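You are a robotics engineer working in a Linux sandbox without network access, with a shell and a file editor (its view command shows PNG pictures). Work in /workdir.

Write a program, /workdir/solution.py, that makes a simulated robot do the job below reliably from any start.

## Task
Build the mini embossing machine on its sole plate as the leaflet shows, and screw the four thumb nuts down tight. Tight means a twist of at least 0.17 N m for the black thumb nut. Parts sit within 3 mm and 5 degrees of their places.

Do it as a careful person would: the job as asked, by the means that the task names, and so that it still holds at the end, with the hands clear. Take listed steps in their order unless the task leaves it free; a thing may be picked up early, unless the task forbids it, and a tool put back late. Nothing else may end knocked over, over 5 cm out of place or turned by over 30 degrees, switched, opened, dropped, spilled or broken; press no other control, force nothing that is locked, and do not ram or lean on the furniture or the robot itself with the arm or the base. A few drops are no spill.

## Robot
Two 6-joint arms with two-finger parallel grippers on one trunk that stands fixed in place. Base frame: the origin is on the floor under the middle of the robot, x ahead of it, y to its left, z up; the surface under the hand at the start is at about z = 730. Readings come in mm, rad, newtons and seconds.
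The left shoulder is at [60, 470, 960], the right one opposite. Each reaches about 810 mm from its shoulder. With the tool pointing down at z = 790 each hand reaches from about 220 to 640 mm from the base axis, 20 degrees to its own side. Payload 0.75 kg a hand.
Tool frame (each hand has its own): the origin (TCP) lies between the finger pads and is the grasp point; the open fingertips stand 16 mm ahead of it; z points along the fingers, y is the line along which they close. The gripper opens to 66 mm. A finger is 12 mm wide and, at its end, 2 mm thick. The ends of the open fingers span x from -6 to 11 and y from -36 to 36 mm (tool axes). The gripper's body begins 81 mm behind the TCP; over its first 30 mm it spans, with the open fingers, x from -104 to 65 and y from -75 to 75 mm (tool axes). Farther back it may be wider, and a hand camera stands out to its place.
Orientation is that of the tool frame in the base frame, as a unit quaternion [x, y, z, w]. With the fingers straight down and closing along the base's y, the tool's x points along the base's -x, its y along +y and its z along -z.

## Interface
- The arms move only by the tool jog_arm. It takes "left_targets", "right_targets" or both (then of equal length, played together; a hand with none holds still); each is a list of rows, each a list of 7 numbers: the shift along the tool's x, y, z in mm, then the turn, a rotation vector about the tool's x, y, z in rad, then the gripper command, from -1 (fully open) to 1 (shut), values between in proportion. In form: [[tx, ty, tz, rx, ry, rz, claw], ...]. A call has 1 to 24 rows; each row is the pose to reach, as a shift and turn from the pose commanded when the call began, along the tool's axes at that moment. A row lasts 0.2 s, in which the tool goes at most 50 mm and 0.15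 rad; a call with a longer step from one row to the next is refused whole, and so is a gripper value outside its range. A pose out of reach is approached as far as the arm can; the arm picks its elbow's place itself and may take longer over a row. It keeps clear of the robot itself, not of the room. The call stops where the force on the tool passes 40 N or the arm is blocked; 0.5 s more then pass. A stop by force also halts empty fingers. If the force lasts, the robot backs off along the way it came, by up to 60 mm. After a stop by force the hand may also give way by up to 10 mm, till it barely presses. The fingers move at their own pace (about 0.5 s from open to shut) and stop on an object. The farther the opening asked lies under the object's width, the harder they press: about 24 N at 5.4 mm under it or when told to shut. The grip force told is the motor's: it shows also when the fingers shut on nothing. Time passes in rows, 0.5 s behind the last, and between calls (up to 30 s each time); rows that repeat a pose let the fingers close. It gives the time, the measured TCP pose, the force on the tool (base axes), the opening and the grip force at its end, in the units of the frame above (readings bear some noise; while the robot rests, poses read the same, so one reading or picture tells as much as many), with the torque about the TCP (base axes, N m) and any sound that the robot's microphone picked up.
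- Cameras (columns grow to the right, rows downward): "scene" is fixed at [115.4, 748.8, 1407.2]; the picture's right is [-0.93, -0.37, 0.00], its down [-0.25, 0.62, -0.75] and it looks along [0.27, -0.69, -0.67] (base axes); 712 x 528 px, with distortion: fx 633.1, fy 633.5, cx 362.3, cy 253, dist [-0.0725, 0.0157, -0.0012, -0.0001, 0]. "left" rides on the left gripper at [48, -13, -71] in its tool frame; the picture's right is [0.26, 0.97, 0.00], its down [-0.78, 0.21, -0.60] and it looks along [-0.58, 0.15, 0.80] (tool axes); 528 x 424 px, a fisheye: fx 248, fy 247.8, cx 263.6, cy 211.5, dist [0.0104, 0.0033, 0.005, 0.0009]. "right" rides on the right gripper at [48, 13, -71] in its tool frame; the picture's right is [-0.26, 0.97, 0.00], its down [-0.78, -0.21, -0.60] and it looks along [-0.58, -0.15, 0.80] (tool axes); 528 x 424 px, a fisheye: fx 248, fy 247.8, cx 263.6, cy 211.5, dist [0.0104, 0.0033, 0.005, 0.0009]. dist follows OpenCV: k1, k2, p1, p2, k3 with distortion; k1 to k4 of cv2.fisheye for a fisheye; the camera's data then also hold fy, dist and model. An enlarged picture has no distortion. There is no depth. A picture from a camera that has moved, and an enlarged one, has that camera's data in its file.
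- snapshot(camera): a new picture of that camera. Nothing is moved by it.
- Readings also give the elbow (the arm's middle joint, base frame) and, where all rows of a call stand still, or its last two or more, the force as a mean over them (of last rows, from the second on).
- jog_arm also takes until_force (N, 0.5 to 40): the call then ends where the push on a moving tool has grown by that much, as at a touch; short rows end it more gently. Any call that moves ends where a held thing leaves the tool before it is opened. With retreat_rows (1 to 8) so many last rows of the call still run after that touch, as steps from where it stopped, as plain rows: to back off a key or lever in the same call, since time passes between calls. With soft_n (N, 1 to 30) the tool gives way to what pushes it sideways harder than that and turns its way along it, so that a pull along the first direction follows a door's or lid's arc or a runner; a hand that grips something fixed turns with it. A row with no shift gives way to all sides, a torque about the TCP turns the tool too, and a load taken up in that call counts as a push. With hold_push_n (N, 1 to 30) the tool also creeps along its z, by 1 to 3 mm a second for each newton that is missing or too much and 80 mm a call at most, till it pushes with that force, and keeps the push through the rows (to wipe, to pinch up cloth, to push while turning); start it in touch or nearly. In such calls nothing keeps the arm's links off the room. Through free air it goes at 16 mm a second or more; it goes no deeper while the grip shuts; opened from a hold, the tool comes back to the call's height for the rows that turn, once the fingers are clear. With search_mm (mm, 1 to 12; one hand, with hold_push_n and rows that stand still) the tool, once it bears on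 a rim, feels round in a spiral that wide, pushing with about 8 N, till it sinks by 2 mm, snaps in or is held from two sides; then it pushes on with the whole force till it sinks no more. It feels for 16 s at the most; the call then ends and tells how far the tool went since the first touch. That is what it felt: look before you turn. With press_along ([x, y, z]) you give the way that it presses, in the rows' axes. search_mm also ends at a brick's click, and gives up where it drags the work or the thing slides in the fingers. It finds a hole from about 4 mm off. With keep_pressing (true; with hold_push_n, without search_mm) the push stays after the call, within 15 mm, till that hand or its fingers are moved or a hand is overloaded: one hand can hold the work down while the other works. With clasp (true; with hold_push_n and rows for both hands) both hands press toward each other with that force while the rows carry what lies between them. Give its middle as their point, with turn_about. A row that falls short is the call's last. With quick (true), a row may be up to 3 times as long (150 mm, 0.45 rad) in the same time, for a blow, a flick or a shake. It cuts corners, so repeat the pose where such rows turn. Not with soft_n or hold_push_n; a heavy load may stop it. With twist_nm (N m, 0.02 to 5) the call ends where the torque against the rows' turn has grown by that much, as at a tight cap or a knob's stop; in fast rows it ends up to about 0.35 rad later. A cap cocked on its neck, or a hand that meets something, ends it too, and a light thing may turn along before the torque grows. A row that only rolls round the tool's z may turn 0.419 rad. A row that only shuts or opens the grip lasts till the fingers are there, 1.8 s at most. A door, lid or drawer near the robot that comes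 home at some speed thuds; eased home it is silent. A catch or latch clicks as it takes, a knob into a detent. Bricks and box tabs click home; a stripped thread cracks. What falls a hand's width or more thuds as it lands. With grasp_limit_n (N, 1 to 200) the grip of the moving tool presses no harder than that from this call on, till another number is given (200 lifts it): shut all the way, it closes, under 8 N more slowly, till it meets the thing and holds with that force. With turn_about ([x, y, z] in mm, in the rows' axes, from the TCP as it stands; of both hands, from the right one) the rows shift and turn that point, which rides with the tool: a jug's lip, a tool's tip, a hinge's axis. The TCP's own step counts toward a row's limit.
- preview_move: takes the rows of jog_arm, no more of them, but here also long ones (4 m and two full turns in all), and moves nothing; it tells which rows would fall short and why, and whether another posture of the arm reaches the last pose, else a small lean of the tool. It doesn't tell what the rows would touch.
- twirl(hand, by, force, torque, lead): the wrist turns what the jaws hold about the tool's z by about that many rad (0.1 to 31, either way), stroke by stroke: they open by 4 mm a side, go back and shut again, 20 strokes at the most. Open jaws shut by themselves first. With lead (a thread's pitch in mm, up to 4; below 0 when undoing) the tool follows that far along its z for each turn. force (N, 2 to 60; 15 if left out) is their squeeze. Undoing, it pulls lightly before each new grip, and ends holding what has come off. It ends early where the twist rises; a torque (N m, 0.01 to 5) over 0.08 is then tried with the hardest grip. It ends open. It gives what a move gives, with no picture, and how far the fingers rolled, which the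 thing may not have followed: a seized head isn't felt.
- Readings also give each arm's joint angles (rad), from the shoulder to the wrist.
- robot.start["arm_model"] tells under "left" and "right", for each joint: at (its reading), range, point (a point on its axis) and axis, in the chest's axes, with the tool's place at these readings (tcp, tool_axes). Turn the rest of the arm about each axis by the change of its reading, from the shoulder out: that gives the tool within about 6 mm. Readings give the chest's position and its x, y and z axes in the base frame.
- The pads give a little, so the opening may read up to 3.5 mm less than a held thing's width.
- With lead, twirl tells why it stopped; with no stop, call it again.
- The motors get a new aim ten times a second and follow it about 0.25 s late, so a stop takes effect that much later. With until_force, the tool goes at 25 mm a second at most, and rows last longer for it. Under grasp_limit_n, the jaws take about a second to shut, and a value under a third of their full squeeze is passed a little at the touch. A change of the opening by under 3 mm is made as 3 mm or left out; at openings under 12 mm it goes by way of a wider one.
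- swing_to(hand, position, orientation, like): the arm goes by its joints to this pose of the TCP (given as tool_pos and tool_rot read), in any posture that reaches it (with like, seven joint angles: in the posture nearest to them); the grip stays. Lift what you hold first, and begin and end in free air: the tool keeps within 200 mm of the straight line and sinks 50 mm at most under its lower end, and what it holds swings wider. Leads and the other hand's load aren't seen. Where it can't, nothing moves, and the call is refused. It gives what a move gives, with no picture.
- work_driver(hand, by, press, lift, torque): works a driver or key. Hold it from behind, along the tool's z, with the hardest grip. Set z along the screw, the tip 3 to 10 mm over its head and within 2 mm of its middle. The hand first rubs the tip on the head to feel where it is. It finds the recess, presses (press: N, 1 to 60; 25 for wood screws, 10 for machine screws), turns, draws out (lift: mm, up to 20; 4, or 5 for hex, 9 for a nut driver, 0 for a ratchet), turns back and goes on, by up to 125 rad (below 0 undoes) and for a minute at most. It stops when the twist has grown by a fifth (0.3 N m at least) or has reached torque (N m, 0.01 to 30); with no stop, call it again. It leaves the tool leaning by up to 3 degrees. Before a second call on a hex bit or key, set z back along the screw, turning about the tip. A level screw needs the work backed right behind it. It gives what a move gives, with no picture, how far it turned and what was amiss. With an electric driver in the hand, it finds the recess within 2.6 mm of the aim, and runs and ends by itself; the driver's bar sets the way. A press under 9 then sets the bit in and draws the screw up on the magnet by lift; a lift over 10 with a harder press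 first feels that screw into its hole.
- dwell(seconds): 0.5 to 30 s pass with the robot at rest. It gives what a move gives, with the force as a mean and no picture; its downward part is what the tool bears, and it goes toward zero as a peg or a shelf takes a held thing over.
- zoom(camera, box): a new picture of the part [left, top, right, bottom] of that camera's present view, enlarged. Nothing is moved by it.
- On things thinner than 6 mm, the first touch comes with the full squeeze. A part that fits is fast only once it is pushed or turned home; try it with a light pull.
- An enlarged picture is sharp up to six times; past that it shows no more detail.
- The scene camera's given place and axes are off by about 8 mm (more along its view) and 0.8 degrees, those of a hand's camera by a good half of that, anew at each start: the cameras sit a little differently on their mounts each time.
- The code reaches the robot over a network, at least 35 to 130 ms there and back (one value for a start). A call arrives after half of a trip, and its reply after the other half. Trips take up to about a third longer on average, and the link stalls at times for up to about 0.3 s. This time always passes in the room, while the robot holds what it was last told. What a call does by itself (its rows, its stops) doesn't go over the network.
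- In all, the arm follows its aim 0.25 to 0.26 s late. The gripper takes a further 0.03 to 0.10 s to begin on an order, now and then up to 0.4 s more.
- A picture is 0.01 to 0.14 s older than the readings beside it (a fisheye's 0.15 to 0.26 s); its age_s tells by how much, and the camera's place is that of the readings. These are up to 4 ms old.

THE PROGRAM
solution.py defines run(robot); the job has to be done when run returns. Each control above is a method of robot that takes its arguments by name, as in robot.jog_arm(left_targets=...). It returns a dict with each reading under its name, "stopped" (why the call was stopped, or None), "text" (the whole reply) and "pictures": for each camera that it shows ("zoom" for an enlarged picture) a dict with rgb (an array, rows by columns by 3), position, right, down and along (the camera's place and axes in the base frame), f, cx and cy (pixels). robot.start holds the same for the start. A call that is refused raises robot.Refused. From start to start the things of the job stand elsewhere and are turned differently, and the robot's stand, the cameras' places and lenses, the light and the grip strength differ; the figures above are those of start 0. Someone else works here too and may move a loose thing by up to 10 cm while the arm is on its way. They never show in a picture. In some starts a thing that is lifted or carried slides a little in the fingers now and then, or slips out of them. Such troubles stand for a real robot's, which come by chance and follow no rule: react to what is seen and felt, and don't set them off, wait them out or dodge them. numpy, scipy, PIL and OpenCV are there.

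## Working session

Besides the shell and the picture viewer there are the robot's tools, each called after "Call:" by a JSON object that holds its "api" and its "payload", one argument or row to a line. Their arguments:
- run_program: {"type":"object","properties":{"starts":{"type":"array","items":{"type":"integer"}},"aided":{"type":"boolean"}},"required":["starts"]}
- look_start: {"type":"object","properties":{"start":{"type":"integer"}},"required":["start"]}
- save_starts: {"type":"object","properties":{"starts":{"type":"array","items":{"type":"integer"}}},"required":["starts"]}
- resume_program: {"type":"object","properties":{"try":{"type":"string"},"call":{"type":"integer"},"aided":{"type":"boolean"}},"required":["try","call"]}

Start 0 reads:
time_s: 0.0
left_tool_pos: [319.5, 152.9, 1050.1]
left_tool_rot: [0.001, 1.0, 0.005, -0.004]
left_wrist_force: [-0.1, -0.7, -0.1]
left_moment: [-0.01, -0.03, -0.02]
left_width: 65.9
left_grasp_force: 0.1
left_joint angles: [0.885, 0.18, 0.0, 1.374, 0.0, 1.602, 0.883]
left_elbow: [130.9, 382.9, 1244.0]
right_tool_pos: [381.1, -172.3, 995.9]
right_tool_rot: [-0.001, 1.0, -0.004, -0.004]
right_wrist_force: [0.4, -0.3, 0.7]
right_moment: [-0.03, 0.02, 0.01]
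right_width: 65.9
right_grasp_force: 0.1
right_joint angles: [0.747, 0.288, 0.0, 1.4, 0.0, 1.466, 0.745]
right_elbow: [163.8, -373.0, 1231.1]
chest position: [-0.1, 0.1, 960.0]
chest axes: [[1.0, 0.0, 0.0], [0.0, 1.0, 0.0], [0.0, 0.0, 1.0]]
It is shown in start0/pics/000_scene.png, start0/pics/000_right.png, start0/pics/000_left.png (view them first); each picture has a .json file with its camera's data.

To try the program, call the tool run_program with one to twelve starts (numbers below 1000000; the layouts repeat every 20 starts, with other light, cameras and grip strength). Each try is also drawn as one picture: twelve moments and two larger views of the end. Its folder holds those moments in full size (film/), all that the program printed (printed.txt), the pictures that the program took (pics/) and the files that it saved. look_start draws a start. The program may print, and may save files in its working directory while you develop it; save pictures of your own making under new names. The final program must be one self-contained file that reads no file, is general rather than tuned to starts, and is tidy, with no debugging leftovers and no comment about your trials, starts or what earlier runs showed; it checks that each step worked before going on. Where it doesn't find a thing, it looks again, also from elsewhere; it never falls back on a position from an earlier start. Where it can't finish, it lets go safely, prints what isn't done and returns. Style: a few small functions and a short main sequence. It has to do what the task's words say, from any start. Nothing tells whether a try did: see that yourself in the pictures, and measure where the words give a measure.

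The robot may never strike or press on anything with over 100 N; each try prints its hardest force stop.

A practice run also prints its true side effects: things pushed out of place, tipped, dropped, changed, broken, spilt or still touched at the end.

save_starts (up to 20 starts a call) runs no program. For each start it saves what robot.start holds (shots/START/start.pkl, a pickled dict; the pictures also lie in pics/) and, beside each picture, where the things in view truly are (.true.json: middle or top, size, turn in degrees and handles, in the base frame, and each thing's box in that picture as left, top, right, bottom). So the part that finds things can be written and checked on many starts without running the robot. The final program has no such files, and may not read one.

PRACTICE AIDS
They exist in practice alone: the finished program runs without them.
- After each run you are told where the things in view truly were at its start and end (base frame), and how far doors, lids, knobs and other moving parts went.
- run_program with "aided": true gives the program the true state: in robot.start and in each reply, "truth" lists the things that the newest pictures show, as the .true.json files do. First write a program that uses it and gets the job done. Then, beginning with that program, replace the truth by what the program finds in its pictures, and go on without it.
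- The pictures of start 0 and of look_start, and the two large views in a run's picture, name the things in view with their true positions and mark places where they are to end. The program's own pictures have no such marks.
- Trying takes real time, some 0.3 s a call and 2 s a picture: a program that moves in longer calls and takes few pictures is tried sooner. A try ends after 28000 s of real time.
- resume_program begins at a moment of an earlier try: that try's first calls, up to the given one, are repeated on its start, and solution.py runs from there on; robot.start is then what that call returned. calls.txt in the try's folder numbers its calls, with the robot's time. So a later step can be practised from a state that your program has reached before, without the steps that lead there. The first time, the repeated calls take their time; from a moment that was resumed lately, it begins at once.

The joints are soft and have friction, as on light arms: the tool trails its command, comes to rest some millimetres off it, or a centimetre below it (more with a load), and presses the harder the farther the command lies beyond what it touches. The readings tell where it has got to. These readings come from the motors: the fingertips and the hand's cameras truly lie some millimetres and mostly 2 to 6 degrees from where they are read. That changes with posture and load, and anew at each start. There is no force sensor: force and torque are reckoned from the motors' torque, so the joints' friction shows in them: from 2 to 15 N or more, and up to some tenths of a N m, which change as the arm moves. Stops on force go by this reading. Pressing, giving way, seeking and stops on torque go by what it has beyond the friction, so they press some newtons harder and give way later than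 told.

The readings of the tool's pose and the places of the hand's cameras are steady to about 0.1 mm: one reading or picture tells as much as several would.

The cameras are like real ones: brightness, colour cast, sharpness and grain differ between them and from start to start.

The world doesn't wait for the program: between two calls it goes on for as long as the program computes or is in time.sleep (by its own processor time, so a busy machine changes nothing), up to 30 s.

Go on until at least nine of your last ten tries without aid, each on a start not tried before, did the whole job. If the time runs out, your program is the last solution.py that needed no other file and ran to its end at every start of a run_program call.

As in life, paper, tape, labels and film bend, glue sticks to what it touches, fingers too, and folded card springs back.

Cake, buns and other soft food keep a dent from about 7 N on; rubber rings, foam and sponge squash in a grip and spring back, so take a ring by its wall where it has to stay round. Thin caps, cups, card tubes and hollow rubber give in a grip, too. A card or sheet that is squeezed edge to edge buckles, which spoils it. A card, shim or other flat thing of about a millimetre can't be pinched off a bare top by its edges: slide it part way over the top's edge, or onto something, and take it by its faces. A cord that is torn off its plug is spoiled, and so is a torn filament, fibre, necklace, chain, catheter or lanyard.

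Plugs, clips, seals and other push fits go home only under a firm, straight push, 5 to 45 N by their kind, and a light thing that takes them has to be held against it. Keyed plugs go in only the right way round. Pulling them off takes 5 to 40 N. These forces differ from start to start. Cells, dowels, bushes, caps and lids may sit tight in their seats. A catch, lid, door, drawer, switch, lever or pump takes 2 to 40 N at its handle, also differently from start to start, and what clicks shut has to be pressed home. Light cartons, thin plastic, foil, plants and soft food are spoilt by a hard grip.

```bash
cd /workdir; ls -laR . | head -60; cat start0/pics/*.json; nproc; free -g; python3 -c "import cv2,scipy,numpy,sys;print(cv2.__version__,scipy.__version__,numpy.__version__,sys.version)"
```

```text
.:
total 16
drwxr-xr-x  4 agent agent 4096 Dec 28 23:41 .
drwxr-xr-x 22 root  root  4096 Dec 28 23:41 ..
drwxr-xr-x  2 agent agent 4096 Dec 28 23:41 pics
drwxr-xr-x  3 agent agent 4096 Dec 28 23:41 start0

./pics:
total 8
drwxr-xr-x 2 agent agent 4096 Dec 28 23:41 .
drwxr-xr-x 4 agent agent 4096 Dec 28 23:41 ..

./start0:
total 12
drwxr-xr-x 3 agent agent 4096 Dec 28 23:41 .
drwxr-xr-x 4 agent agent 4096 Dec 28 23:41 ..
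drwxr-xr-x 2 agent agent 4096 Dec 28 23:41 pics

./start0/pics:
total 1240
drwxr-xr-x 2 agent agent   4096 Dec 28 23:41 .
drwxr-xr-x 3 agent agent   4096 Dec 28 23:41 ..
-rw-r--r-- 1 agent agent    268 Jan  1  1970 000_left.json
-rw-r--r-- 1 agent agent 352709 Jan  1  1970 000_left.png
-rw-r--r-- 1 agent agent    272 Jan  1  1970 000_right.json
-rw-r--r-- 1 agent agent 321503 Jan  1  1970 000_right.png
-rw-r--r-- 1 agent agent    277 Jan  1  1970 000_scene.json
-rw-r--r-- 1 agent agent 566689 Jan  1  1970 000_scene.png
{"position": [272.3, 139.8, 1121.3], "right": [-0.2543, 0.9671, 0.012], "down": [0.7804, 0.1978, 0.5931], "along": [0.5712, 0.1603, -0.805], "f": 248.0, "cx": 263.6, "cy": 211.5, "fy": 247.8, "dist": [0.0104, 0.0033, 0.005, 0.0009], "model": "fisheye", "age_s": 0.235}{"position": [333.6, -158.6, 1066.5], "right": [0.2549, 0.9669, -0.0103], "down": [0.781, -0.1996, 0.5917], "along": [0.5701, -0.1588, -0.8061], "f": 248.0, "cx": 263.6, "cy": 211.5, "fy": 247.8, "dist": [0.0104, 0.0033, 0.005, 0.0009], "model": "fisheye", "age_s": 0.168}{"position": [115.4, 748.8, 1407.2], "right": [-0.9297, -0.3683, 0.0], "down": [-0.2454, 0.6193, -0.7458], "along": [0.2747, -0.6934, -0.6661], "f": 633.1, "cx": 362.3, "cy": 253.0, "fy": 633.5, "dist": [-0.0725, 0.0157, -0.0012, -0.0001, 0], "model": "radial", "age_s": 0.099}2
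               total        used        free      shared  buff/cache   available
Mem:               3           0           3           0           0           3
Swap:              0           0           0
4.12.0 1.16.1 2.3.5 3.13.15 (main, Aug  5 2026, 12:25:43) [GCC 15.3.0]
```

View /workdir/start0/pics/000_scene.png

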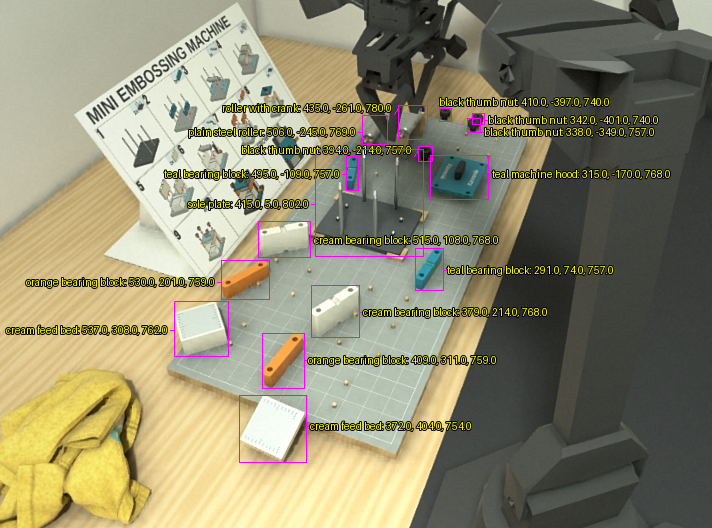

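View /workdir/start0/pics/000_right.png

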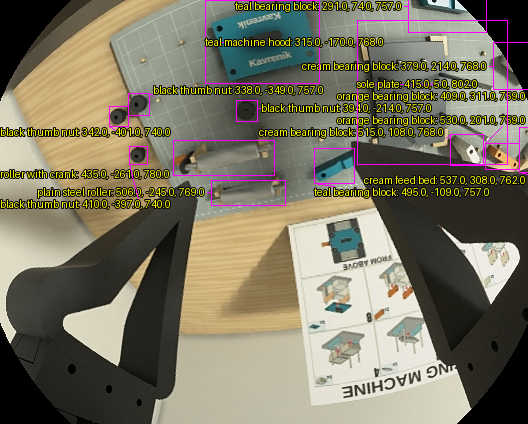

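View /workdir/start0/pics/000_left.png

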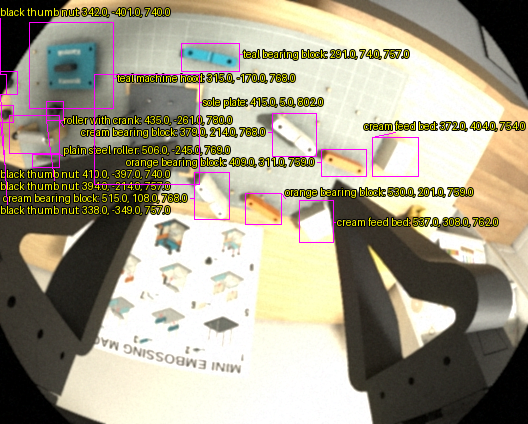

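Call:
{"api": "save_starts", "payload": {
  "starts": [0,1,2,3,4,5,6,7,8,9,10,11,12,13,14,15,16,17,18,19]
}}

```text
shots/0: start.pkl, pics/000_scene.true.json, pics/000_right.true.json, pics/000_left.true.json
shots/1: start.pkl, pics/000_scene.true.json, pics/000_right.true.json, pics/000_left.true.json
shots/2: start.pkl, pics/000_scene.true.json, pics/000_right.true.json, pics/000_left.true.json
shots/3: start.pkl, pics/000_scene.true.json, pics/000_right.true.json, pics/000_left.true.json
shots/4: start.pkl, pics/000_scene.true.json, pics/000_right.true.json, pics/000_left.true.json
shots/5: start.pkl, pics/000_scene.true.json, pics/000_right.true.json, pics/000_left.true.json
shots/6: start.pkl, pics/000_scene.true.json, pics/000_right.true.json, pics/000_left.true.json
shots/7: start.pkl, pics/000_scene.true.json, pics/000_right.true.json, pics/000_left.true.json
shots/8: start.pkl, pics/000_scene.true.json, pics/000_right.true.json, pics/000_left.true.json
shots/9: start.pkl, pics/000_scene.true.json, pics/000_right.true.json, pics/000_left.true.json
shots/10: start.pkl, pics/000_scene.true.json, pics/000_right.true.json, pics/000_left.true.json
shots/11: start.pkl, pics/000_scene.true.json, pics/000_right.true.json, pics/000_left.true.json
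shots/12: start.pkl, pics/000_scene.true.json, pics/000_right.true.json, pics/000_left.true.json
shots/13: start.pkl, pics/000_scene.true.json, pics/000_right.true.json, pics/000_left.true.json
shots/14: start.pkl, pics/000_scene.true.json, pics/000_right.true.json, pics/000_left.true.json
shots/15: start.pkl, pics/000_scene.true.json, pics/000_right.true.json, pics/000_left.true.json
shots/16: start.pkl, pics/000_scene.true.json, pics/000_right.true.json, pics/000_left.true.json
shots/17: start.pkl, pics/000_scene.true.json, pics/000_right.true.json, pics/000_left.true.json
shots/18: start.pkl, pics/000_scene.true.json, pics/000_right.true.json, pics/000_left.true.json
shots/19: start.pkl, pics/000_scene.true.json, pics/000_right.true.json, pics/000_left.true.json
```

```bash
cd /workdir; cat > solution.py <<'EOF'
import numpy as np
from PIL import Image
def run(robot):
    print({k:(v if k not in ('pictures',) else list(v)) for k,v in robot.start.items()})
    for i,box in enumerate([[70,0,330,200],[70,80,200,180],[140,40,270,140],[110,150,240,250],[190,110,320,210],[160,200,290,300],[240,150,370,250],[300,140,450,260],[340,90,500,210],[160,280,340,460]]):
        r=robot.zoom(camera='scene',box=box)
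        p=r['pictures']['zoom']
        print(i,p['rgb'].shape,{k:v for k,v in p.items() if k!='rgb'})
    print(r)
EOF
```

```text
(no output)
```

Call:
{"api": "run_program", "payload": {
  "starts": [0],
  "aided": true
}}

```text
start 0: the program ran to its end; ended at 1 s after 10 calls; force stops 0; side effects: none; picture: runs/002_start0/film.png
truly, at the start (base frame, mm): teal bearing block middle [291.0, 74.0, 757.0], turned -5.0 degrees; teal bearing block middle [495.0, -109.0, 757.0], turned 16.0 degrees; cream bearing block middle [515.0, 108.0, 768.0], turned -50.0 degrees; cream bearing block middle [379.0, 214.0, 768.0], turned 155.0 degrees; orange bearing block middle [530.0, 201.0, 759.0], turned -26.0 degrees; orange bearing block middle [409.0, 311.0, 759.0], turned -7.0 degrees; plain steel roller middle [506.0, -245.0, 769.0], turned -90.0 degrees; roller with crank middle [435.0, -261.0, 780.0], turned -90.0 degrees; cream feed bed middle [537.0, 308.0, 762.0], turned -135.0 degrees; cream feed bed middle [372.0, 404.0, 754.0], turned 86.0 degrees; teal machine hood middle [315.0, -170.0, 768.0], turned -90.0 degrees; black thumb nut middle [342.0, -401.0, 740.0], turned 149.0 degrees; black thumb nut middle [410.0, -397.0, 740.0], turned 100.0 degrees; black thumb nut middle [394.0, -214.0, 757.0], turned -91.0 degrees; black thumb nut middle [338.0, -349.0, 757.0], turned 78.0 degrees; sole plate middle [415.0, 5.0, 802.0], turned -90.0 degrees
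truly, at the end (base frame, mm): teal bearing block middle [291.0, 74.0, 757.0], turned -5.0 degrees; teal bearing block middle [495.0, -109.0, 757.0], turned 16.0 degrees; cream bearing block middle [515.0, 108.0, 768.0], turned -50.0 degrees; cream bearing block middle [379.0, 214.0, 768.0], turned 155.0 degrees; orange bearing block middle [530.0, 201.0, 759.0], turned -26.0 degrees; orange bearing block middle [409.0, 311.0, 759.0], turned -7.0 degrees; plain steel roller middle [506.0, -245.0, 769.0], turned -90.0 degrees; roller with crank middle [435.0, -261.0, 780.0], turned -90.0 degrees; cream feed bed middle [537.0, 308.0, 762.0], turned -135.0 degrees; cream feed bed middle [372.0, 404.0, 754.0], turned 86.0 degrees; teal machine hood middle [315.0, -170.0, 768.0], turned -90.0 degrees; black thumb nut middle [342.0, -401.0, 740.0], turned 149.0 degrees; black thumb nut middle [410.0, -397.0, 740.0], turned 100.0 degrees; black thumb nut middle [394.0, -214.0, 757.0], turned -91.0 degrees; black thumb nut middle [338.0, -349.0, 757.0], turned 78.0 degrees; sole plate middle [415.0, 5.0, 802.0], turned -90.0 degrees
0, 'foot_top_z': [753.0, 808.0]}, {'name': 'cream feed bed', 'centre': [537.0, 308.0, 762.0], 'size': [58.0, 56.0, 30.0], 'yaw': -135.0, 'tilt': 0, 'foot_top_z': [747.0, 777.0]}, {'name': 'cream feed bed', 'centre': [372.0, 404.0, 754.0], 'size': [58.0, 56.0, 30.0], 'yaw': 86.0, 'tilt': 19, 'foot_top_z': [730.0, 777.0]}, {'name': 'teal machine hood', 'centre': [315.0, -170.0, 768.0], 'size': [106.0, 76.0, 24.0], 'yaw': -90.0, 'tilt': 0, 'foot_top_z': [756.0, 780.0]}, {'name': 'black thumb nut', 'centre': [342.0, -401.0, 740.0], 'size': [24.0, 24.0, 21.0], 'yaw': 149.0, 'tilt': 0, 'foot_top_z': [730.0, 751.0]}, {'name': 'black thumb nut', 'centre':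 [410.0, -397.0, 740.0], 'size': [24.0, 24.0, 21.0], 'yaw': 100.0, 'tilt': 0, 'foot_top_z': [730.0, 751.0]}, {'name': 'black thumb nut', 'centre': [394.0, -214.0, 757.0], 'size': [24.0, 24.0, 21.0], 'yaw': -91.0, 'tilt': 0, 'foot_top_z': [747.0, 768.0]}, {'name': 'black thumb nut', 'centre': [338.0, -349.0, 757.0], 'size': [24.0, 24.0, 21.0], 'yaw': 78.0, 'tilt': 0, 'foot_top_z': [747.0, 768.0]}, {'name': 'sole plate', 'centre': [415.0, 5.0, 802.0], 'size': [112.0, 146.0, 110.0], 'yaw': -90.0, 'tilt': 0, 'foot_top_z': [747.0, 857.0]}], 'pictures': {'zoom': {'position': array([ 115.4,  748.8, 1407.2]), 'right': array([-0.9297, -0.3683,  0.    ]), 'down': array([-0.2454,  0.6193, -0.7458]), 'along': array([ 0.2747, -0.6934, -0.6661]), 'f': 1815.7, 'cx': 682.6, 'cy': -77.5, 'age_s': 0.101, 'rgb': array([[[181, 158, 109],
        [180, 157, 108],
        [178, 156, 106],
        ...,
        [134, 146, 132],
        [136, 146, 133],
        [136, 145, 132]],

       [[181, 159, 109],
        [181, 157, 108],
        [180, 156, 107],
        ...,
        [135, 145, 133],
        [136, 146, 135],
        [135, 145, 135]],

       [[179, 157, 107],
        [181, 157, 109],
        [181, 159, 110],
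        ...,
        [136, 146, 134],
        [134, 144, 132],
        [133, 142, 131]],

       ...,

       [[ 49,  40,  23],
        [ 47,  39,  21],
        [ 47,  39,  20],
        ...,
        [195, 171, 123],
        [195, 171, 123],
        [193, 170, 122]],

       [[ 47,  38,  21],
        [ 48,  39,  22],
        [ 48,  39,  22],
        ...,
        [197, 173, 125],
        [196, 173, 124],
        [195, 171, 122]],

       [[ 42,  35,  16],
        [ 47,  40,  21],
        [ 47,  40,  21],
        ...,
        [196, 173, 124],
        [193, 170, 121],
        [192, 169, 120]]], shape=(526, 712, 3), dtype=uint8)}}}
```

```bash
cd /workdir; ls -R runs | head -60; ls -R shots/0; head -c 9000 runs/002_start0/printed.txt; echo; cat shots/0/pics/000_scene.true.json
```

```text
runs:
002_start0

runs/002_start0:
calls.txt
film
film.png
pics
printed.txt
solution.py

runs/002_start0/film:
00_0s.png
01_0s.png
02_0s.png
03_0s.png
04_0s.png
05_0s.png
06_1s.png
07_1s.png
08_1s.png
09_1s.png
10_1s.png
11_1s.png

runs/002_start0/pics:
000_left.json
000_left.png
000_right.json
000_right.png
000_scene.json
000_scene.png
001_zoom.json
001_zoom.png
002_zoom.json
002_zoom.png
003_zoom.json
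003_zoom.png
004_zoom.json
004_zoom.png
005_zoom.json
005_zoom.png
006_zoom.json
006_zoom.png
007_zoom.json
007_zoom.png
008_zoom.json
008_zoom.png
009_zoom.json
009_zoom.png
010_zoom.json
010_zoom.png
shots/0:
pics
start.pkl

shots/0/pics:
000_left.json
000_left.png
000_left.true.json
000_right.json
000_right.png
000_right.true.json
000_scene.json
000_scene.png
000_scene.true.json
{'stopped': None, 'text': 'time_s: 0.0\nleft_tool_pos: [319.5, 152.9, 1050.1]\nleft_tool_rot: [0.001, 1.0, 0.005, -0.004]\nleft_wrist_force: [-0.1, -0.7, -0.1]\nleft_moment: [-0.01, -0.03, -0.02]\nleft_width: 65.9\nleft_grasp_force: 0.1\nleft_joint angles: [0.885, 0.18, 0.0, 1.374, 0.0, 1.602, 0.883]\nleft_elbow: [130.9, 382.9, 1244.0]\nright_tool_pos: [381.1, -172.3, 995.9]\nright_tool_rot: [-0.001, 1.0, -0.004, -0.004]\nright_wrist_force: [0.4, -0.3, 0.7]\nright_moment: [-0.03, 0.02, 0.01]\nright_width: 65.9\nright_grasp_force: 0.1\nright_joint angles: [0.747, 0.288, 0.0, 1.4, 0.0, 1.466, 0.745]\nright_elbow: [163.8, -373.0, 1231.1]\nchest position: [-0.1, 0.1, 960.0]\nchest axes: [[1.0, 0.0, 0.0], [0.0, 1.0, 0.0], [0.0, 0.0, 1.0]]', 'time_s': 0.0, 'left_tool_pos': [319.5, 152.9, 1050.1], 'left_tool_rot': [0.001, 1.0, 0.005, -0.004], 'left_wrist_force': [-0.1, -0.7, -0.1], 'left_moment': [-0.01, -0.03, -0.02], 'left_width': 65.9, 'left_grasp_force': 0.1, 'left_joint angles': [0.885, 0.18, 0.0, 1.374, 0.0, 1.602, 0.883], 'left_elbow': [130.9, 382.9, 1244.0], 'right_tool_pos': [381.1, -172.3, 995.9], 'right_tool_rot': [-0.001, 1.0, -0.004, -0.004], 'right_wrist_force': [0.4, -0.3, 0.7], 'right_moment': [-0.03, 0.02, 0.01], 'right_width': 65.9, 'right_grasp_force': 0.1, 'right_joint angles': [0.747, 0.288, 0.0, 1.4, 0.0, 1.466, 0.745], 'right_elbow': [163.8, -373.0, 1231.1], 'chest position': [-0.1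, 0.1, 960.0], 'chest axes': [[1.0, 0.0, 0.0], [0.0, 1.0, 0.0], [0.0, 0.0, 1.0]], 'truth': [{'name': 'teal bearing block', 'centre': [291.0, 74.0, 757.0], 'size': [14.0, 76.0, 20.0], 'yaw': -5.0, 'tilt': 0, 'foot_top_z': [747.0, 767.0]}, {'name': 'teal bearing block', 'centre': [495.0, -109.0, 757.0], 'size': [14.0, 76.0, 20.0], 'yaw': 16.0, 'tilt': 0, 'foot_top_z': [747.0, 767.0]}, {'name': 'cream bearing block', 'centre': [515.0, 108.0, 768.0], 'size': [14.0, 76.0, 42.0], 'yaw': -50.0, 'tilt': 0, 'foot_top_z': [747.0, 789.0]}, {'name': 'cream bearing block', 'centre': [379.0, 214.0, 768.0], 'size': [14.0, 76.0, 42.0], 'yaw': 155.0, 'tilt': 0, 'foot_top_z': [747.0, 789.0]}, {'name': 'orange bearing block', 'centre': [530.0, 201.0, 759.0], 'size': [14.0, 76.0, 24.0], 'yaw': -26.0, 'tilt': 0, 'foot_top_z': [747.0, 771.0]}, {'name': 'orange bearing block', 'centre': [409.0, 311.0, 759.0], 'size': [14.0, 76.0, 24.0], 'yaw': -7.0, 'tilt': 0, 'foot_top_z': [747.0, 771.0]}, {'name': 'plain steel roller', 'centre': [506.0, -245.0, 769.0], 'size': [108.0, 22.0, 22.0], 'yaw': -90.0, 'tilt': 9, 'foot_top_z': [756.0, 782.0]}, {'name': 'roller with crank', 'centre': [435.0, -261.0, 780.0], 'size': [140.0, 22.0, 55.0], 'yaw': -90.0, 'tilt': 0, 'foot_top_z': [753.0, 808.0]}, {'name': 'cream feed bed', 'centre': [537.0, 308.0, 762.0], 'size': [58.0, 56.0, 30.0], 'yaw': -135.0, 'tilt': 0, 'foot_top_z': [747.0, 777.0]}, {'name': 'cream feed bed', 'centre': [372.0, 404.0, 754.0], 'size': [58.0, 56.0, 30.0], 'yaw': 86.0, 'tilt': 19, 'foot_top_z': [730.0, 777.0]}, {'name': 'teal machine hood', 'centre': [315.0, -170.0, 768.0], 'size': [106.0, 76.0, 24.0], 'yaw': -90.0, 'tilt': 0, 'foot_top_z': [756.0, 780.0]}, {'name': 'black thumb nut', 'centre': [342.0, -401.0, 740.0], 'size': [24.0, 24.0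, 21.0], 'yaw': 149.0, 'tilt': 0, 'foot_top_z': [730.0, 751.0]}, {'name': 'black thumb nut', 'centre': [410.0, -397.0, 740.0], 'size': [24.0, 24.0, 21.0], 'yaw': 100.0, 'tilt': 0, 'foot_top_z': [730.0, 751.0]}, {'name': 'black thumb nut', 'centre': [394.0, -214.0, 757.0], 'size': [24.0, 24.0, 21.0], 'yaw': -91.0, 'tilt': 0, 'foot_top_z': [747.0, 768.0]}, {'name': 'black thumb nut', 'centre': [338.0, -349.0, 757.0], 'size': [24.0, 24.0, 21.0], 'yaw': 78.0, 'tilt': 0, 'foot_top_z': [747.0, 768.0]}, {'name': 'sole plate', 'centre': [415.0, 5.0, 802.0], 'size': [112.0, 146.0, 110.0], 'yaw': -90.0, 'tilt': 0, 'foot_top_z': [747.0, 857.0]}], 'pictures': ['scene', 'right', 'left'], 'arm_model': {'left': {'at': [0.88471, 0.17994, 0.0, 1.37323, 0.00017, 1.60134, 0.88279], 'range': [[-3.05433, 3.05433], [-1.81514, 1.22173], [0.0, 0.0], [0.03491, 3.10669], [-3.05433, 3.05433], [-1.8326, 2.19911], [-3.05433, 3.05433]], 'point': [[60.0, 470.0, -48.0], [60.0, 470.0, 0.0], [60.0, 470.0, 0.0], [131.1, 383.1, 284.5], [257.8, 228.4, 288.0], [321.2, 151.1, 289.8], [320.3, 152.1, 185.1]], 'axis': [[0.0, 0.0, -1.0], [0.7737, 0.6336, 0.0], [0.0, 0.0, 0.0], [0.7737, 0.6336, 0.0], [-0.6335, 0.7736, -0.0177], [0.7737, 0.6336, -0.0002], [0.0083, -0.0098, 0.9999]], 'slides': [False, False, False, False, False, False, False], 'tcp': [319.6, 153.0, 90.1], 'tool_axes': [[-1.0, 0.001, 0.0075], [0.0011, 1.0, 0.0098], [-0.0075, 0.0098, -0.9999]]}, 'right': {'at': [0.74752, 0.28833, 0.0, 1.39993, 0.0, 1.46608, 0.74491], 'range': [[-3.05433, 3.05433], [-1.81514, 1.22173], [0.0, 0.0], [0.03491, 3.10669], [-3.05433, 3.05433], [-1.8326, 2.19911], [-3.05433, 3.05433]], 'point': [[60.0, -470.0, -48.1], [60.0, -470.0, 0.0], [60.0, -470.0, 0.0], [164.4, -373.2, 270.7], [310.1, -238.1, 247.2], [382.9, -170.6, 235.5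], [382.0, -171.5, 130.8]], 'axis': [[0.0, 0.0, 1.0], [-0.6799, 0.7333, 0.0], [0.0, 0.0, 0.0], [-0.6799, 0.7333, 0.0], [0.7283, 0.6752, -0.1172], [-0.6799, 0.7333, -0.0001], [-0.0093, -0.0088, -0.9999]], 'slides': [False, False, False, False, False, False, False], 'tcp': [381.1, -172.4, 35.8], 'tool_axes': [[-1.0, -0.0019, 0.0086], [-0.0019, 1.0, -0.0088], [-0.0085, -0.0088, -0.9999]]}}}
0 (526, 712, 3) {'position': array([ 115.4,  748.8, 1407.2]), 'right': array([-0.9297, -0.3683,  0.    ]), 'down': array([-0.2454,  0.6193, -0.7458]), 'along': array([ 0.2747, -0.6934, -0.6661]), 'f': 1616.0, 'cx': 779.7, 'cy': 661.1, 'age_s': 0.116}
1 (526, 712, 3) {'position': array([ 115.4,  748.8, 1407.2]), 'right': array([-0.9297, -0.3683,  0.    ]), 'down': array([-0.2454,  0.6193, -0.7458]), 'along': array([ 0.2747, -0.6934, -0.6661]), 'f': 3237.6, 'cx': 1535.4, 'cy': 900.5, 'age_s': 0.12}
2 (526, 712, 3) {'position': array([ 115.4,  748.8, 1407.2]), 'right': array([-0.9297, -0.3683,  0.    ]), 'down': array([-0.2454,  0.6193, -0.7458]), 'along': array([ 0.2747, -0.6934, -0.6661]), 'f': 3240.3, 'cx': 1170.9, 'cy': 1105.8, 'age_s': 0.123}
3 (526, 712, 3) {'position': array([ 115.4,  748.8, 1407.2]), 'right': array([-0.9297, -0.3683,  0.    ]), 'down': array([-0.2454,  0.6193, -0.7458]), 'along': array([ 0.2747, -0.6934, -0.6661]), 'f': 3291.0, 'cx': 1338.7, 'cy': 541.0, 'age_s': 0.103}
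4 (526, 712, 3) {'position': array([ 115.4,  748.8, 1407.2]), 'right': array([-0.9297, -0.3683,  0.    ]), 'down': array([-0.2454,  0.6193, -0.7458]), 'along': array([ 0.2747, -0.6934, -0.6661]), 'f': 3293.9, 'cx': 918.0, 'cy': 749.3, 'age_s': 0.097}
5 (526, 712, 3) {'position': array([ 115.4,  748.8, 1407.2]), 'right': array([-0.9297, -0.3683,  0.    ]), 'down': array([-0.2454,  0.6193, -0.7458]), 'along': array([ 0.2747, -0.6934, -0.6661]), 'f': 3305.3, 'cx': 1077.0, 'cy': 278.3, 'age_s': 0.111}
6 (526, 712, 3) {'position': array([ 115.4,  748.8, 1407.2]), 'right': array([-0.9297, -0.3683,  0.    ]), 'down': array([-0.2454,  0.6193, -0.7458]), 'along': array([ 0.2747, -0.6934, -0.6661]), 'f': 3319.8, 'cx': 657.6, 'cy': 541.5, 'age_s': 0.124}
7 (526, 712, 3) {'position': array([ 115.4,  748.8, 1407.2]), 'right': array([-0.9297, -0.3683,  0.    ]), 'down': array([-0.2454,  0.6193, -0.7458]), 'along': array([ 0.2747, -0.6934, -0.6661]), 'f': 2767.3, 'cx': 300.0, 'cy': 495.2, 'age_s': 0.118}
8 (526, 712, 3) {'position': array([ 115.4,  748.8, 1407.2]), 'right': array([-0.9297, -0.3683,  0.    ]), 'down': array([-0.2454,  0.6193, -0.7458]), 'along': array([ 0.2747, -0.6934, -0.6661]), 'f': 2749.2, 'cx': 103.2, 'cy': 712.4, 'age_s': 0.098}
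9 (526, 712, 3) {'position': array([ 115.4,  748.8, 1407.2]), 'right': array([-0.9297, -0.3683,  0.    ]), 'down': array([-0.2454,  0.6193, -0.7458]), 'along': array([ 0.2747, -0.6934, -0.6661]), 'f': 1815.7, 'cx': 682.6, 'cy': -77.5, 'age_s': 0.101}
{'stopped': None, 'text': '2.87 times; it has an f, cx and cy of its own', '2.87 times; it has an f, cx and cy of its own': '', 'truth': [{'name': 'teal bearing block', 'centre': [291.0, 74.0, 757.0], 'size': [14.0, 76.0, 20.0], 'yaw': -5.0, 'tilt': 0, 'foot_top_z': [747.0, 767.0]}, {'name': 'teal bearing block', 'centre': [495.0, -109.0, 757.0], 'size': [14.0, 76.0, 20.0], 'yaw': 16.0, 'tilt': 0, 'foot_top_z': [747.0, 767.0]}, {'name': 'cream bearing block', 'centre': [515.0, 108.0, 768.0], 'size': [14.0, 76.0, 42.0], 'yaw': -50.0, 'tilt': 0, 'foot_top_z': [747.0, 789.0]}, {'name': 'cream bearing block', 'centre': [379.0, 214.0, 768.0], 'size': [14.0, 76.0, 42.0], 'yaw': 155.0, 'tilt': 0, 'foot_top_z': [747.0, 789.0]}, {'name': 'orange bearing block', 'centre': [530.0, 201.0, 759.0], 'size': [14.0, 76.0, 24.0], 'yaw': -26.0, 'tilt': 0, 'foot_top_z': [747.0, 771.0]}, {'name': 'orange bearing block', 'centre': [409.0, 311.0, 759.0], 'size': [14.0, 76.0, 24.0], 'yaw': -7.0, 'tilt': 0, 'foot_top_z': [747.0, 771.0]}, {'name': 'plain steel roller', 'centre': [
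{"time_s": 0.0, "things": [{"name": "teal bearing block", "centre": [291.0, 74.0, 757.0], "size": [14.0, 76.0, 20.0], "yaw": -5.0, "tilt": 0, "foot_top_z": [747.0, 767.0], "box": [415, 248, 443, 290]}, {"name": "teal bearing block", "centre": [495.0, -109.0, 757.0], "size": [14.0, 76.0, 20.0], "yaw": 16.0, "tilt": 0, "foot_top_z": [747.0, 767.0], "box": [346, 156, 358, 190]}, {"name": "cream bearing block", "centre": [515.0, 108.0, 768.0], "size": [14.0, 76.0, 42.0], "yaw": -50.0, "tilt": 0, "foot_top_z": [747.0, 789.0], "box": [258, 221, 310, 257]}, {"name": "cream bearing block", "centre": [379.0, 214.0, 768.0], "size": [14.0, 76.0, 42.0], "yaw": 155.0, "tilt": 0, "foot_top_z": [747.0, 789.0], "box": [311, 285, 359, 337]}, {"name": "orange bearing block", "centre": [530.0, 201.0, 759.0], "size": [14.0, 76.0, 24.0], "yaw": -26.0, "tilt": 0, "foot_top_z": [747.0, 771.0], "box": [221, 260, 269, 299]}, {"name": "orange bearing block", "centre": [409.0, 311.0, 759.0], "size": [14.0, 76.0, 24.0], "yaw": -7.0, "tilt": 0, "foot_top_z": [747.0, 771.0], "box": [262, 333, 304, 388]}, {"name": "plain steel roller", "centre": [506.0, -245.0, 769.0], "size": [108.0, 22.0, 22.0], "yaw": -90.0, "tilt": 9, "foot_top_z": [756.0, 782.0], "box": [362, 115, 387, 144]}, {"name": "roller with crank", "centre": [435.0, -261.0, 780.0], "size": [140.0, 22.0, 55.0], "yaw": -90.0, "tilt": 0, "foot_top_z": [753.0, 808.0], "box": [398, 105, 427, 139]}, {"name": "cream feed bed", "centre": [537.0, 308.0, 762.0], "size": [58.0, 56.0, 30.0], "yaw": -135.0, "tilt": 0, "foot_top_z": [747.0, 777.0], "box": [174, 301, 228, 356]}, {"name": "cream feed bed", "centre": [372.0, 404.0, 754.0], "size": [58.0, 56.0, 30.0], "yaw": 86.0, "tilt": 19, "foot_top_z": [730.0, 777.0], "box": [239, 395, 306, 462]}, {"name":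 "teal machine hood", "centre": [315.0, -170.0, 768.0], "size": [106.0, 76.0, 24.0], "yaw": -90.0, "tilt": 0, "foot_top_z": [756.0, 780.0], "box": [430, 155, 488, 199]}, {"name": "black thumb nut", "centre": [342.0, -401.0, 740.0], "size": [24.0, 24.0, 21.0], "yaw": 149.0, "tilt": 0, "foot_top_z": [730.0, 751.0], "box": [472, 113, 484, 124]}, {"name": "black thumb nut", "centre": [410.0, -397.0, 740.0], "size": [24.0, 24.0, 21.0], "yaw": 100.0, "tilt": 0, "foot_top_z": [730.0, 751.0], "box": [439, 108, 451, 121]}, {"name": "black thumb nut", "centre": [394.0, -214.0, 757.0], "size": [24.0, 24.0, 21.0], "yaw": -91.0, "tilt": 0, "foot_top_z": [747.0, 768.0], "box": [418, 146, 432, 161]}, {"name": "black thumb nut", "centre": [338.0, -349.0, 757.0], "size": [24.0, 24.0, 21.0], "yaw": 78.0, "tilt": 0, "foot_top_z": [747.0, 768.0], "box": [467, 118, 480, 132]}, {"name": "sole plate", "centre": [415.0, 5.0, 802.0], "size": [112.0, 146.0, 110.0], "yaw": -90.0, "tilt": 0, "foot_top_z": [747.0, 857.0], "box": [315, 149, 423, 256]}]}
```

View /workdir/runs/002_start0/film.png

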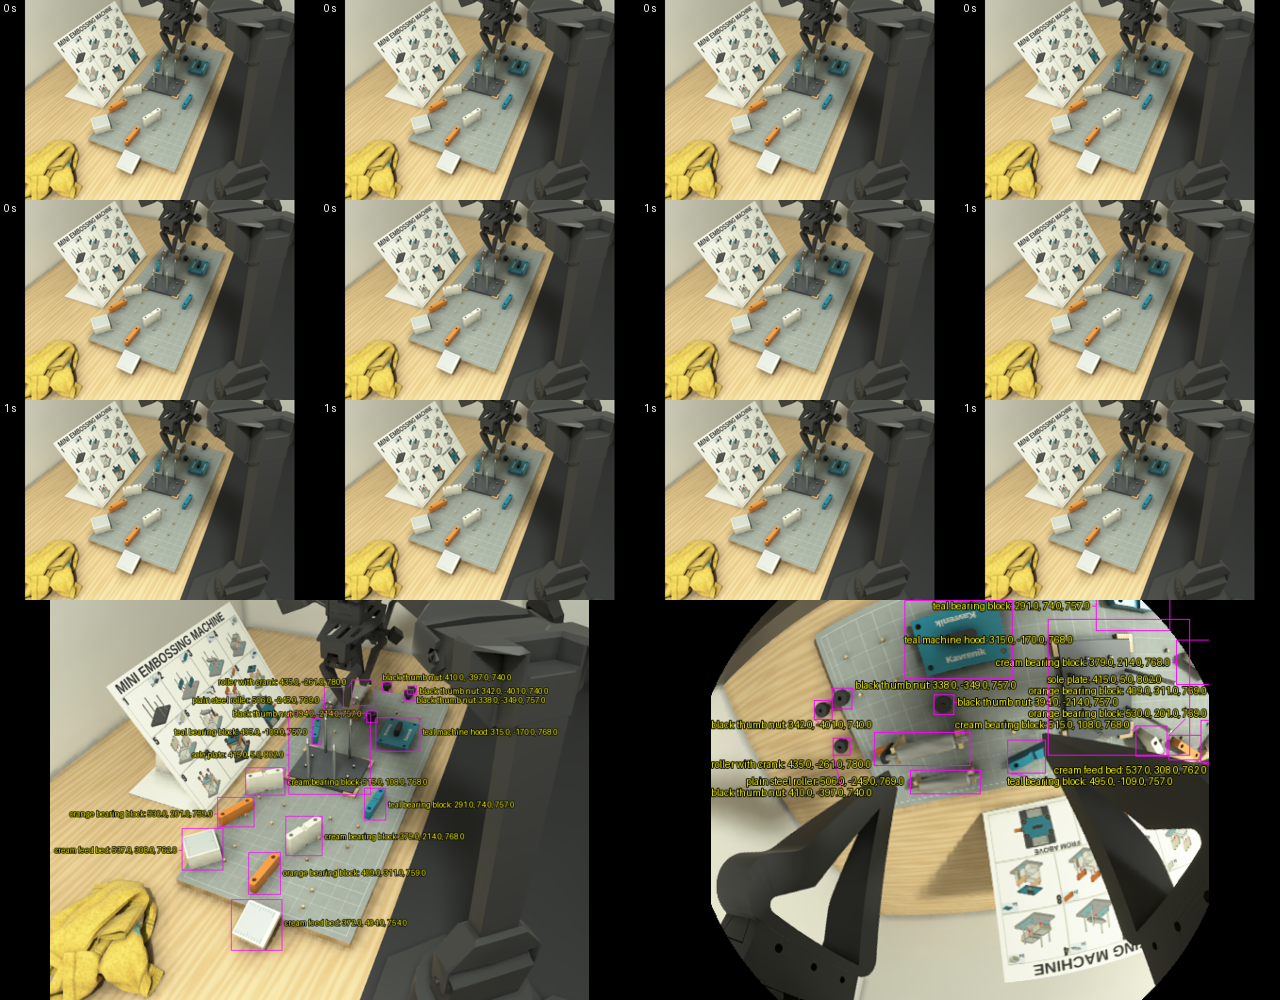

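View /workdir/runs/002_start0/pics/001_zoom.png

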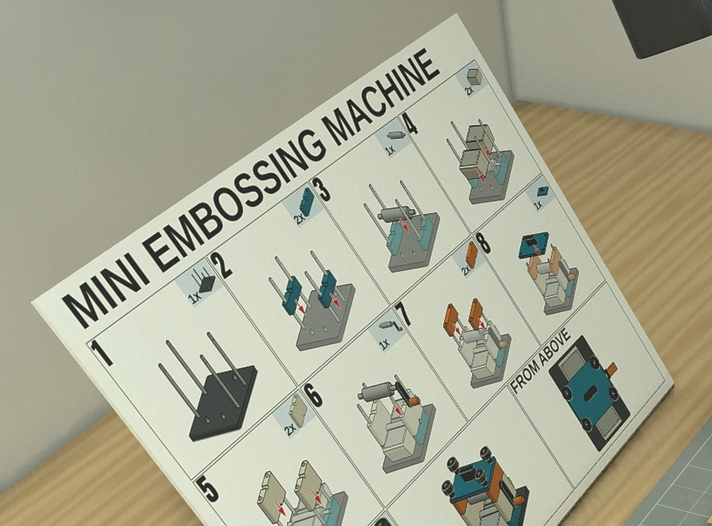

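View /workdir/runs/002_start0/pics/008_zoom.png

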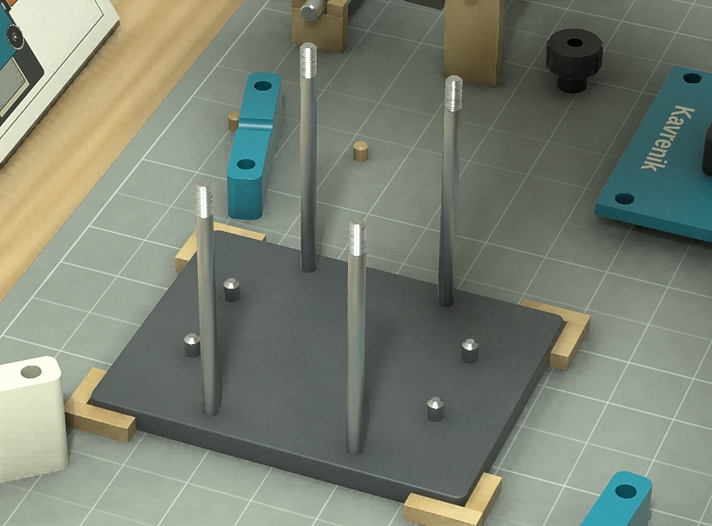

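View /workdir/runs/002_start0/pics/009_zoom.png

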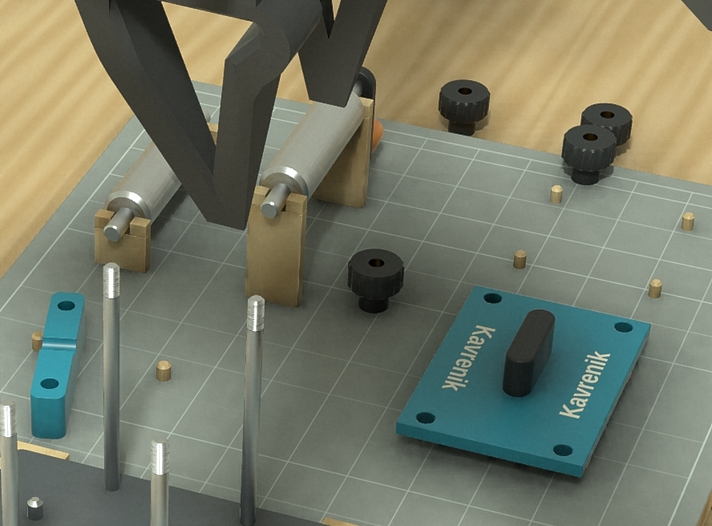

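View /workdir/runs/002_start0/pics/010_zoom.png

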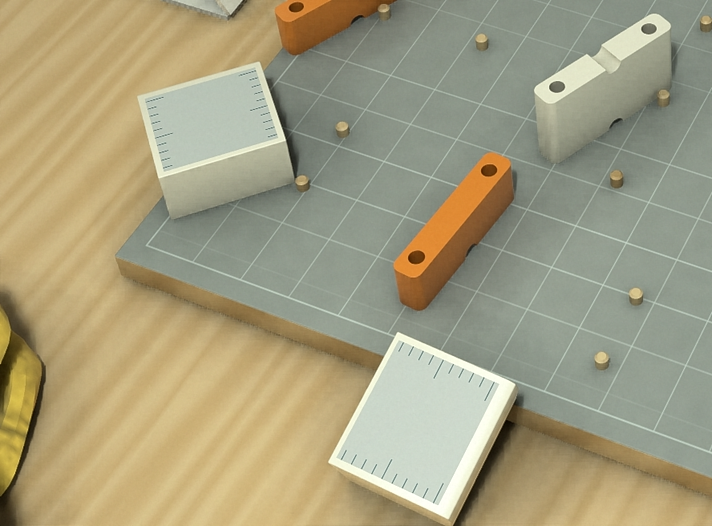

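```bash
cd /workdir; mkdir -p tmp; cat > tools_montage.py <<'EOF'
import sys, numpy as np, cv2
def montage(files, out, cols=2, scale=1.0, labels=None):
    ims=[cv2.imread(f) if isinstance(f,str) else f for f in files]
    ims=[cv2.resize(i,None,fx=scale,fy=scale,interpolation=cv2.INTER_AREA if scale<1 else cv2.INTER_CUBIC) if scale!=1 else i for i in ims]
    h=max(i.shape[0] for i in ims); w=max(i.shape[1] for i in ims)
    rows=(len(ims)+cols-1)//cols
    M=np.zeros((rows*h,cols*w,3),np.uint8)
    for k,i in enumerate(ims):
        r,c=divmod(k,cols); M[r*h:r*h+i.shape[0],c*w:c*w+i.shape[1]]=i
        lab=labels[k] if labels else (files[k].split('/')[-1] if isinstance(files[k],str) else str(k))
        cv2.putText(M,lab,(c*w+4,r*h+14),0,0.45,(0,255,255),1)
    cv2.imwrite(out,M)
if __name__=='__main__':
    montage(sys.argv[4:],sys.argv[1],int(sys.argv[2]),float(sys.argv[3]))
EOF
python3 - <<'EOF'
import pickle,cv2,json
from tools_montage import montage
ims=[];
for s in range(20):
    d=pickle.load(open(f'shots/{s}/start.pkl','rb'))
    ims.append(d['pictures']['scene']['rgb'][:,:,::-1].copy())
    print(s,d['left_tool_pos'],d['right_tool_pos'],d['pictures']['scene']['position'],d['pictures']['scene']['along'],d['chest position'], d['pictures']['scene']['rgb'].shape, d['pictures']['left']['rgb'].shape, d['pictures']['left']['f'])
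montage(ims[1:7],'tmp/m1.png',3,0.9,[str(i) for i in range(1,7)])
montage(ims[7:13],'tmp/m2.png',3,0.9,[str(i) for i in range(7,13)])
montage(ims[13:19],'tmp/m3.png',3,0.9,[str(i) for i in range(13,19)])
EOF
```

```text
0 [319.5, 152.9, 1050.1] [381.1, -172.3, 995.9] [ 115.4  748.8 1407.2] [ 0.2747 -0.6934 -0.6661] [-0.1, 0.1, 960.0] (528, 712, 3) (424, 528, 3) 248.0
1 [360.4, 212.7, 1023.2] [321.0, -148.9, 1008.9] [ 208.1  724.5 1957. ] [ 0.1781 -0.5061 -0.8439] [-0.0, 0.0, 959.9] (528, 712, 3) (424, 528, 3) 248.0
2 [353.6, 223.5, 1047.1] [323.1, -145.4, 1002.4] [ 127.6 -484.  1596.8] [ 0.2823  0.4891 -0.8253] [-0.1, -0.1, 960.0] (528, 712, 3) (424, 528, 3) 248.0
3 [343.0, 87.0, 1023.7] [308.0, -175.7, 1068.5] [ 149.3 -273.6 1796.6] [ 0.1958  0.2553 -0.9468] [0.0, 0.0, 959.9] (528, 712, 3) (424, 528, 3) 248.0
4 [347.8, 63.4, 960.0] [311.9, -168.5, 1058.8] [  46.4  -78.2 2171.1] [ 0.2818 -0.0118 -0.9594] [0.0, -0.2, 959.9] (528, 712, 3) (424, 528, 3) 248.0
5 [316.5, 158.8, 1061.1] [324.8, -140.5, 1061.0] [ 170.3 -192.5 1797.3] [ 0.1686  0.2331 -0.9577] [-0.2, -0.2, 960.1] (528, 712, 3) (424, 528, 3) 248.0
6 [329.7, 129.4, 1059.3] [328.6, -131.0, 1030.1] [   3.3  667.7 1942.9] [ 0.2815 -0.4736 -0.8345] [0.0, 0.2, 959.9] (528, 712, 3) (424, 528, 3) 248.0
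7 [326.6, 136.1, 1015.7] [331.5, -124.1, 1005.0] [ 241.    63.9 1815.4] [ 0.1494 -0.0303 -0.9883] [0.1, 0.0, 960.1] (528, 712, 3) (424, 528, 3) 248.0
8 [350.4, 48.3, 960.2] [409.4, -296.2, 1047.3] [ -47.5 -161.3 1759.2] [ 0.3986  0.1579 -0.9034] [0.1, 0.2, 960.2] (528, 712, 3) (424, 528, 3) 248.0
9 [260.4, 128.6, 1089.2] [264.9, -117.2, 1089.1] [ -93.7  823.6 2283.5] [ 0.3221 -0.4636 -0.8254] [0.0, -0.1, 960.0] (528, 712, 3) (424, 528, 3) 248.0
10 [363.5, 206.6, 994.8] [334.2, -117.2, 991.5] [  75.4  730.3 1352.1] [ 0.4233 -0.6465 -0.6347] [-0.0, -0.0, 959.9] (528, 712, 3) (424, 528, 3) 248.0
11 [325.2, 141.0, 994.0] [388.2, -154.5, 961.1] [-537.9  975.6 1916.3] [ 0.5505 -0.5622 -0.6172] [-0.0, -0.0, 959.9] (528, 712, 3) (424, 528, 3) 248.0
12 [377.2, 179.4, 988.2] [323.0, -144.6, 1033.5] [ 198.2 -179.7 1795.3] [ 0.1746  0.1891 -0.9663] [-0.0, 0.1, 960.0] (528, 712, 3) (424, 528, 3) 248.0
13 [365.1, 204.2, 988.6] [327.4, -136.2, 1003.6] [ 119.9  741.  1367.9] [ 0.4112 -0.6828 -0.6039] [-0.1, 0.1, 959.9] (528, 712, 3) (424, 528, 3) 248.0
14 [307.2, 176.3, 1075.3] [331.1, -125.4, 1010.6] [-162.5  973.1 2106.1] [ 0.3716 -0.545  -0.7516] [0.1, -0.1, 959.9] (528, 712, 3) (424, 528, 3) 248.0
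15 [358.7, 215.3, 1056.7] [341.7, -92.4, 983.7] [ -88.2  908.5 1762.4] [ 0.4152 -0.612  -0.6731] [0.1, 0.2, 960.1] (528, 712, 3) (424, 528, 3) 248.0
16 [335.1, 113.3, 987.5] [332.8, -120.2, 997.0] [  55.1  748.  1883.2] [ 0.302  -0.5359 -0.7884] [0.1, -0.0, 960.0] (528, 712, 3) (424, 528, 3) 248.0
17 [374.5, 186.4, 984.6] [335.5, -114.5, 1027.0] [-314.5 1283.7 1734.3] [ 0.4159 -0.7433 -0.5239] [-0.1, -0.1, 960.0] (528, 712, 3) (424, 528, 3) 248.0
18 [336.0, 111.0, 1025.1] [321.0, -150.3, 1026.1] [-407.8 1008.2 1872.7] [ 0.5071 -0.6197 -0.599 ] [-0.3, 0.1, 959.9] (528, 712, 3) (424, 528, 3) 248.0
19 [335.7, 112.4, 985.1] [365.0, -204.4, 1046.7] [ 175.6  523.1 1633.1] [ 0.2931 -0.49   -0.821 ] [0.0, -0.1, 960.0] (528, 712, 3) (424, 528, 3) 248.0
```

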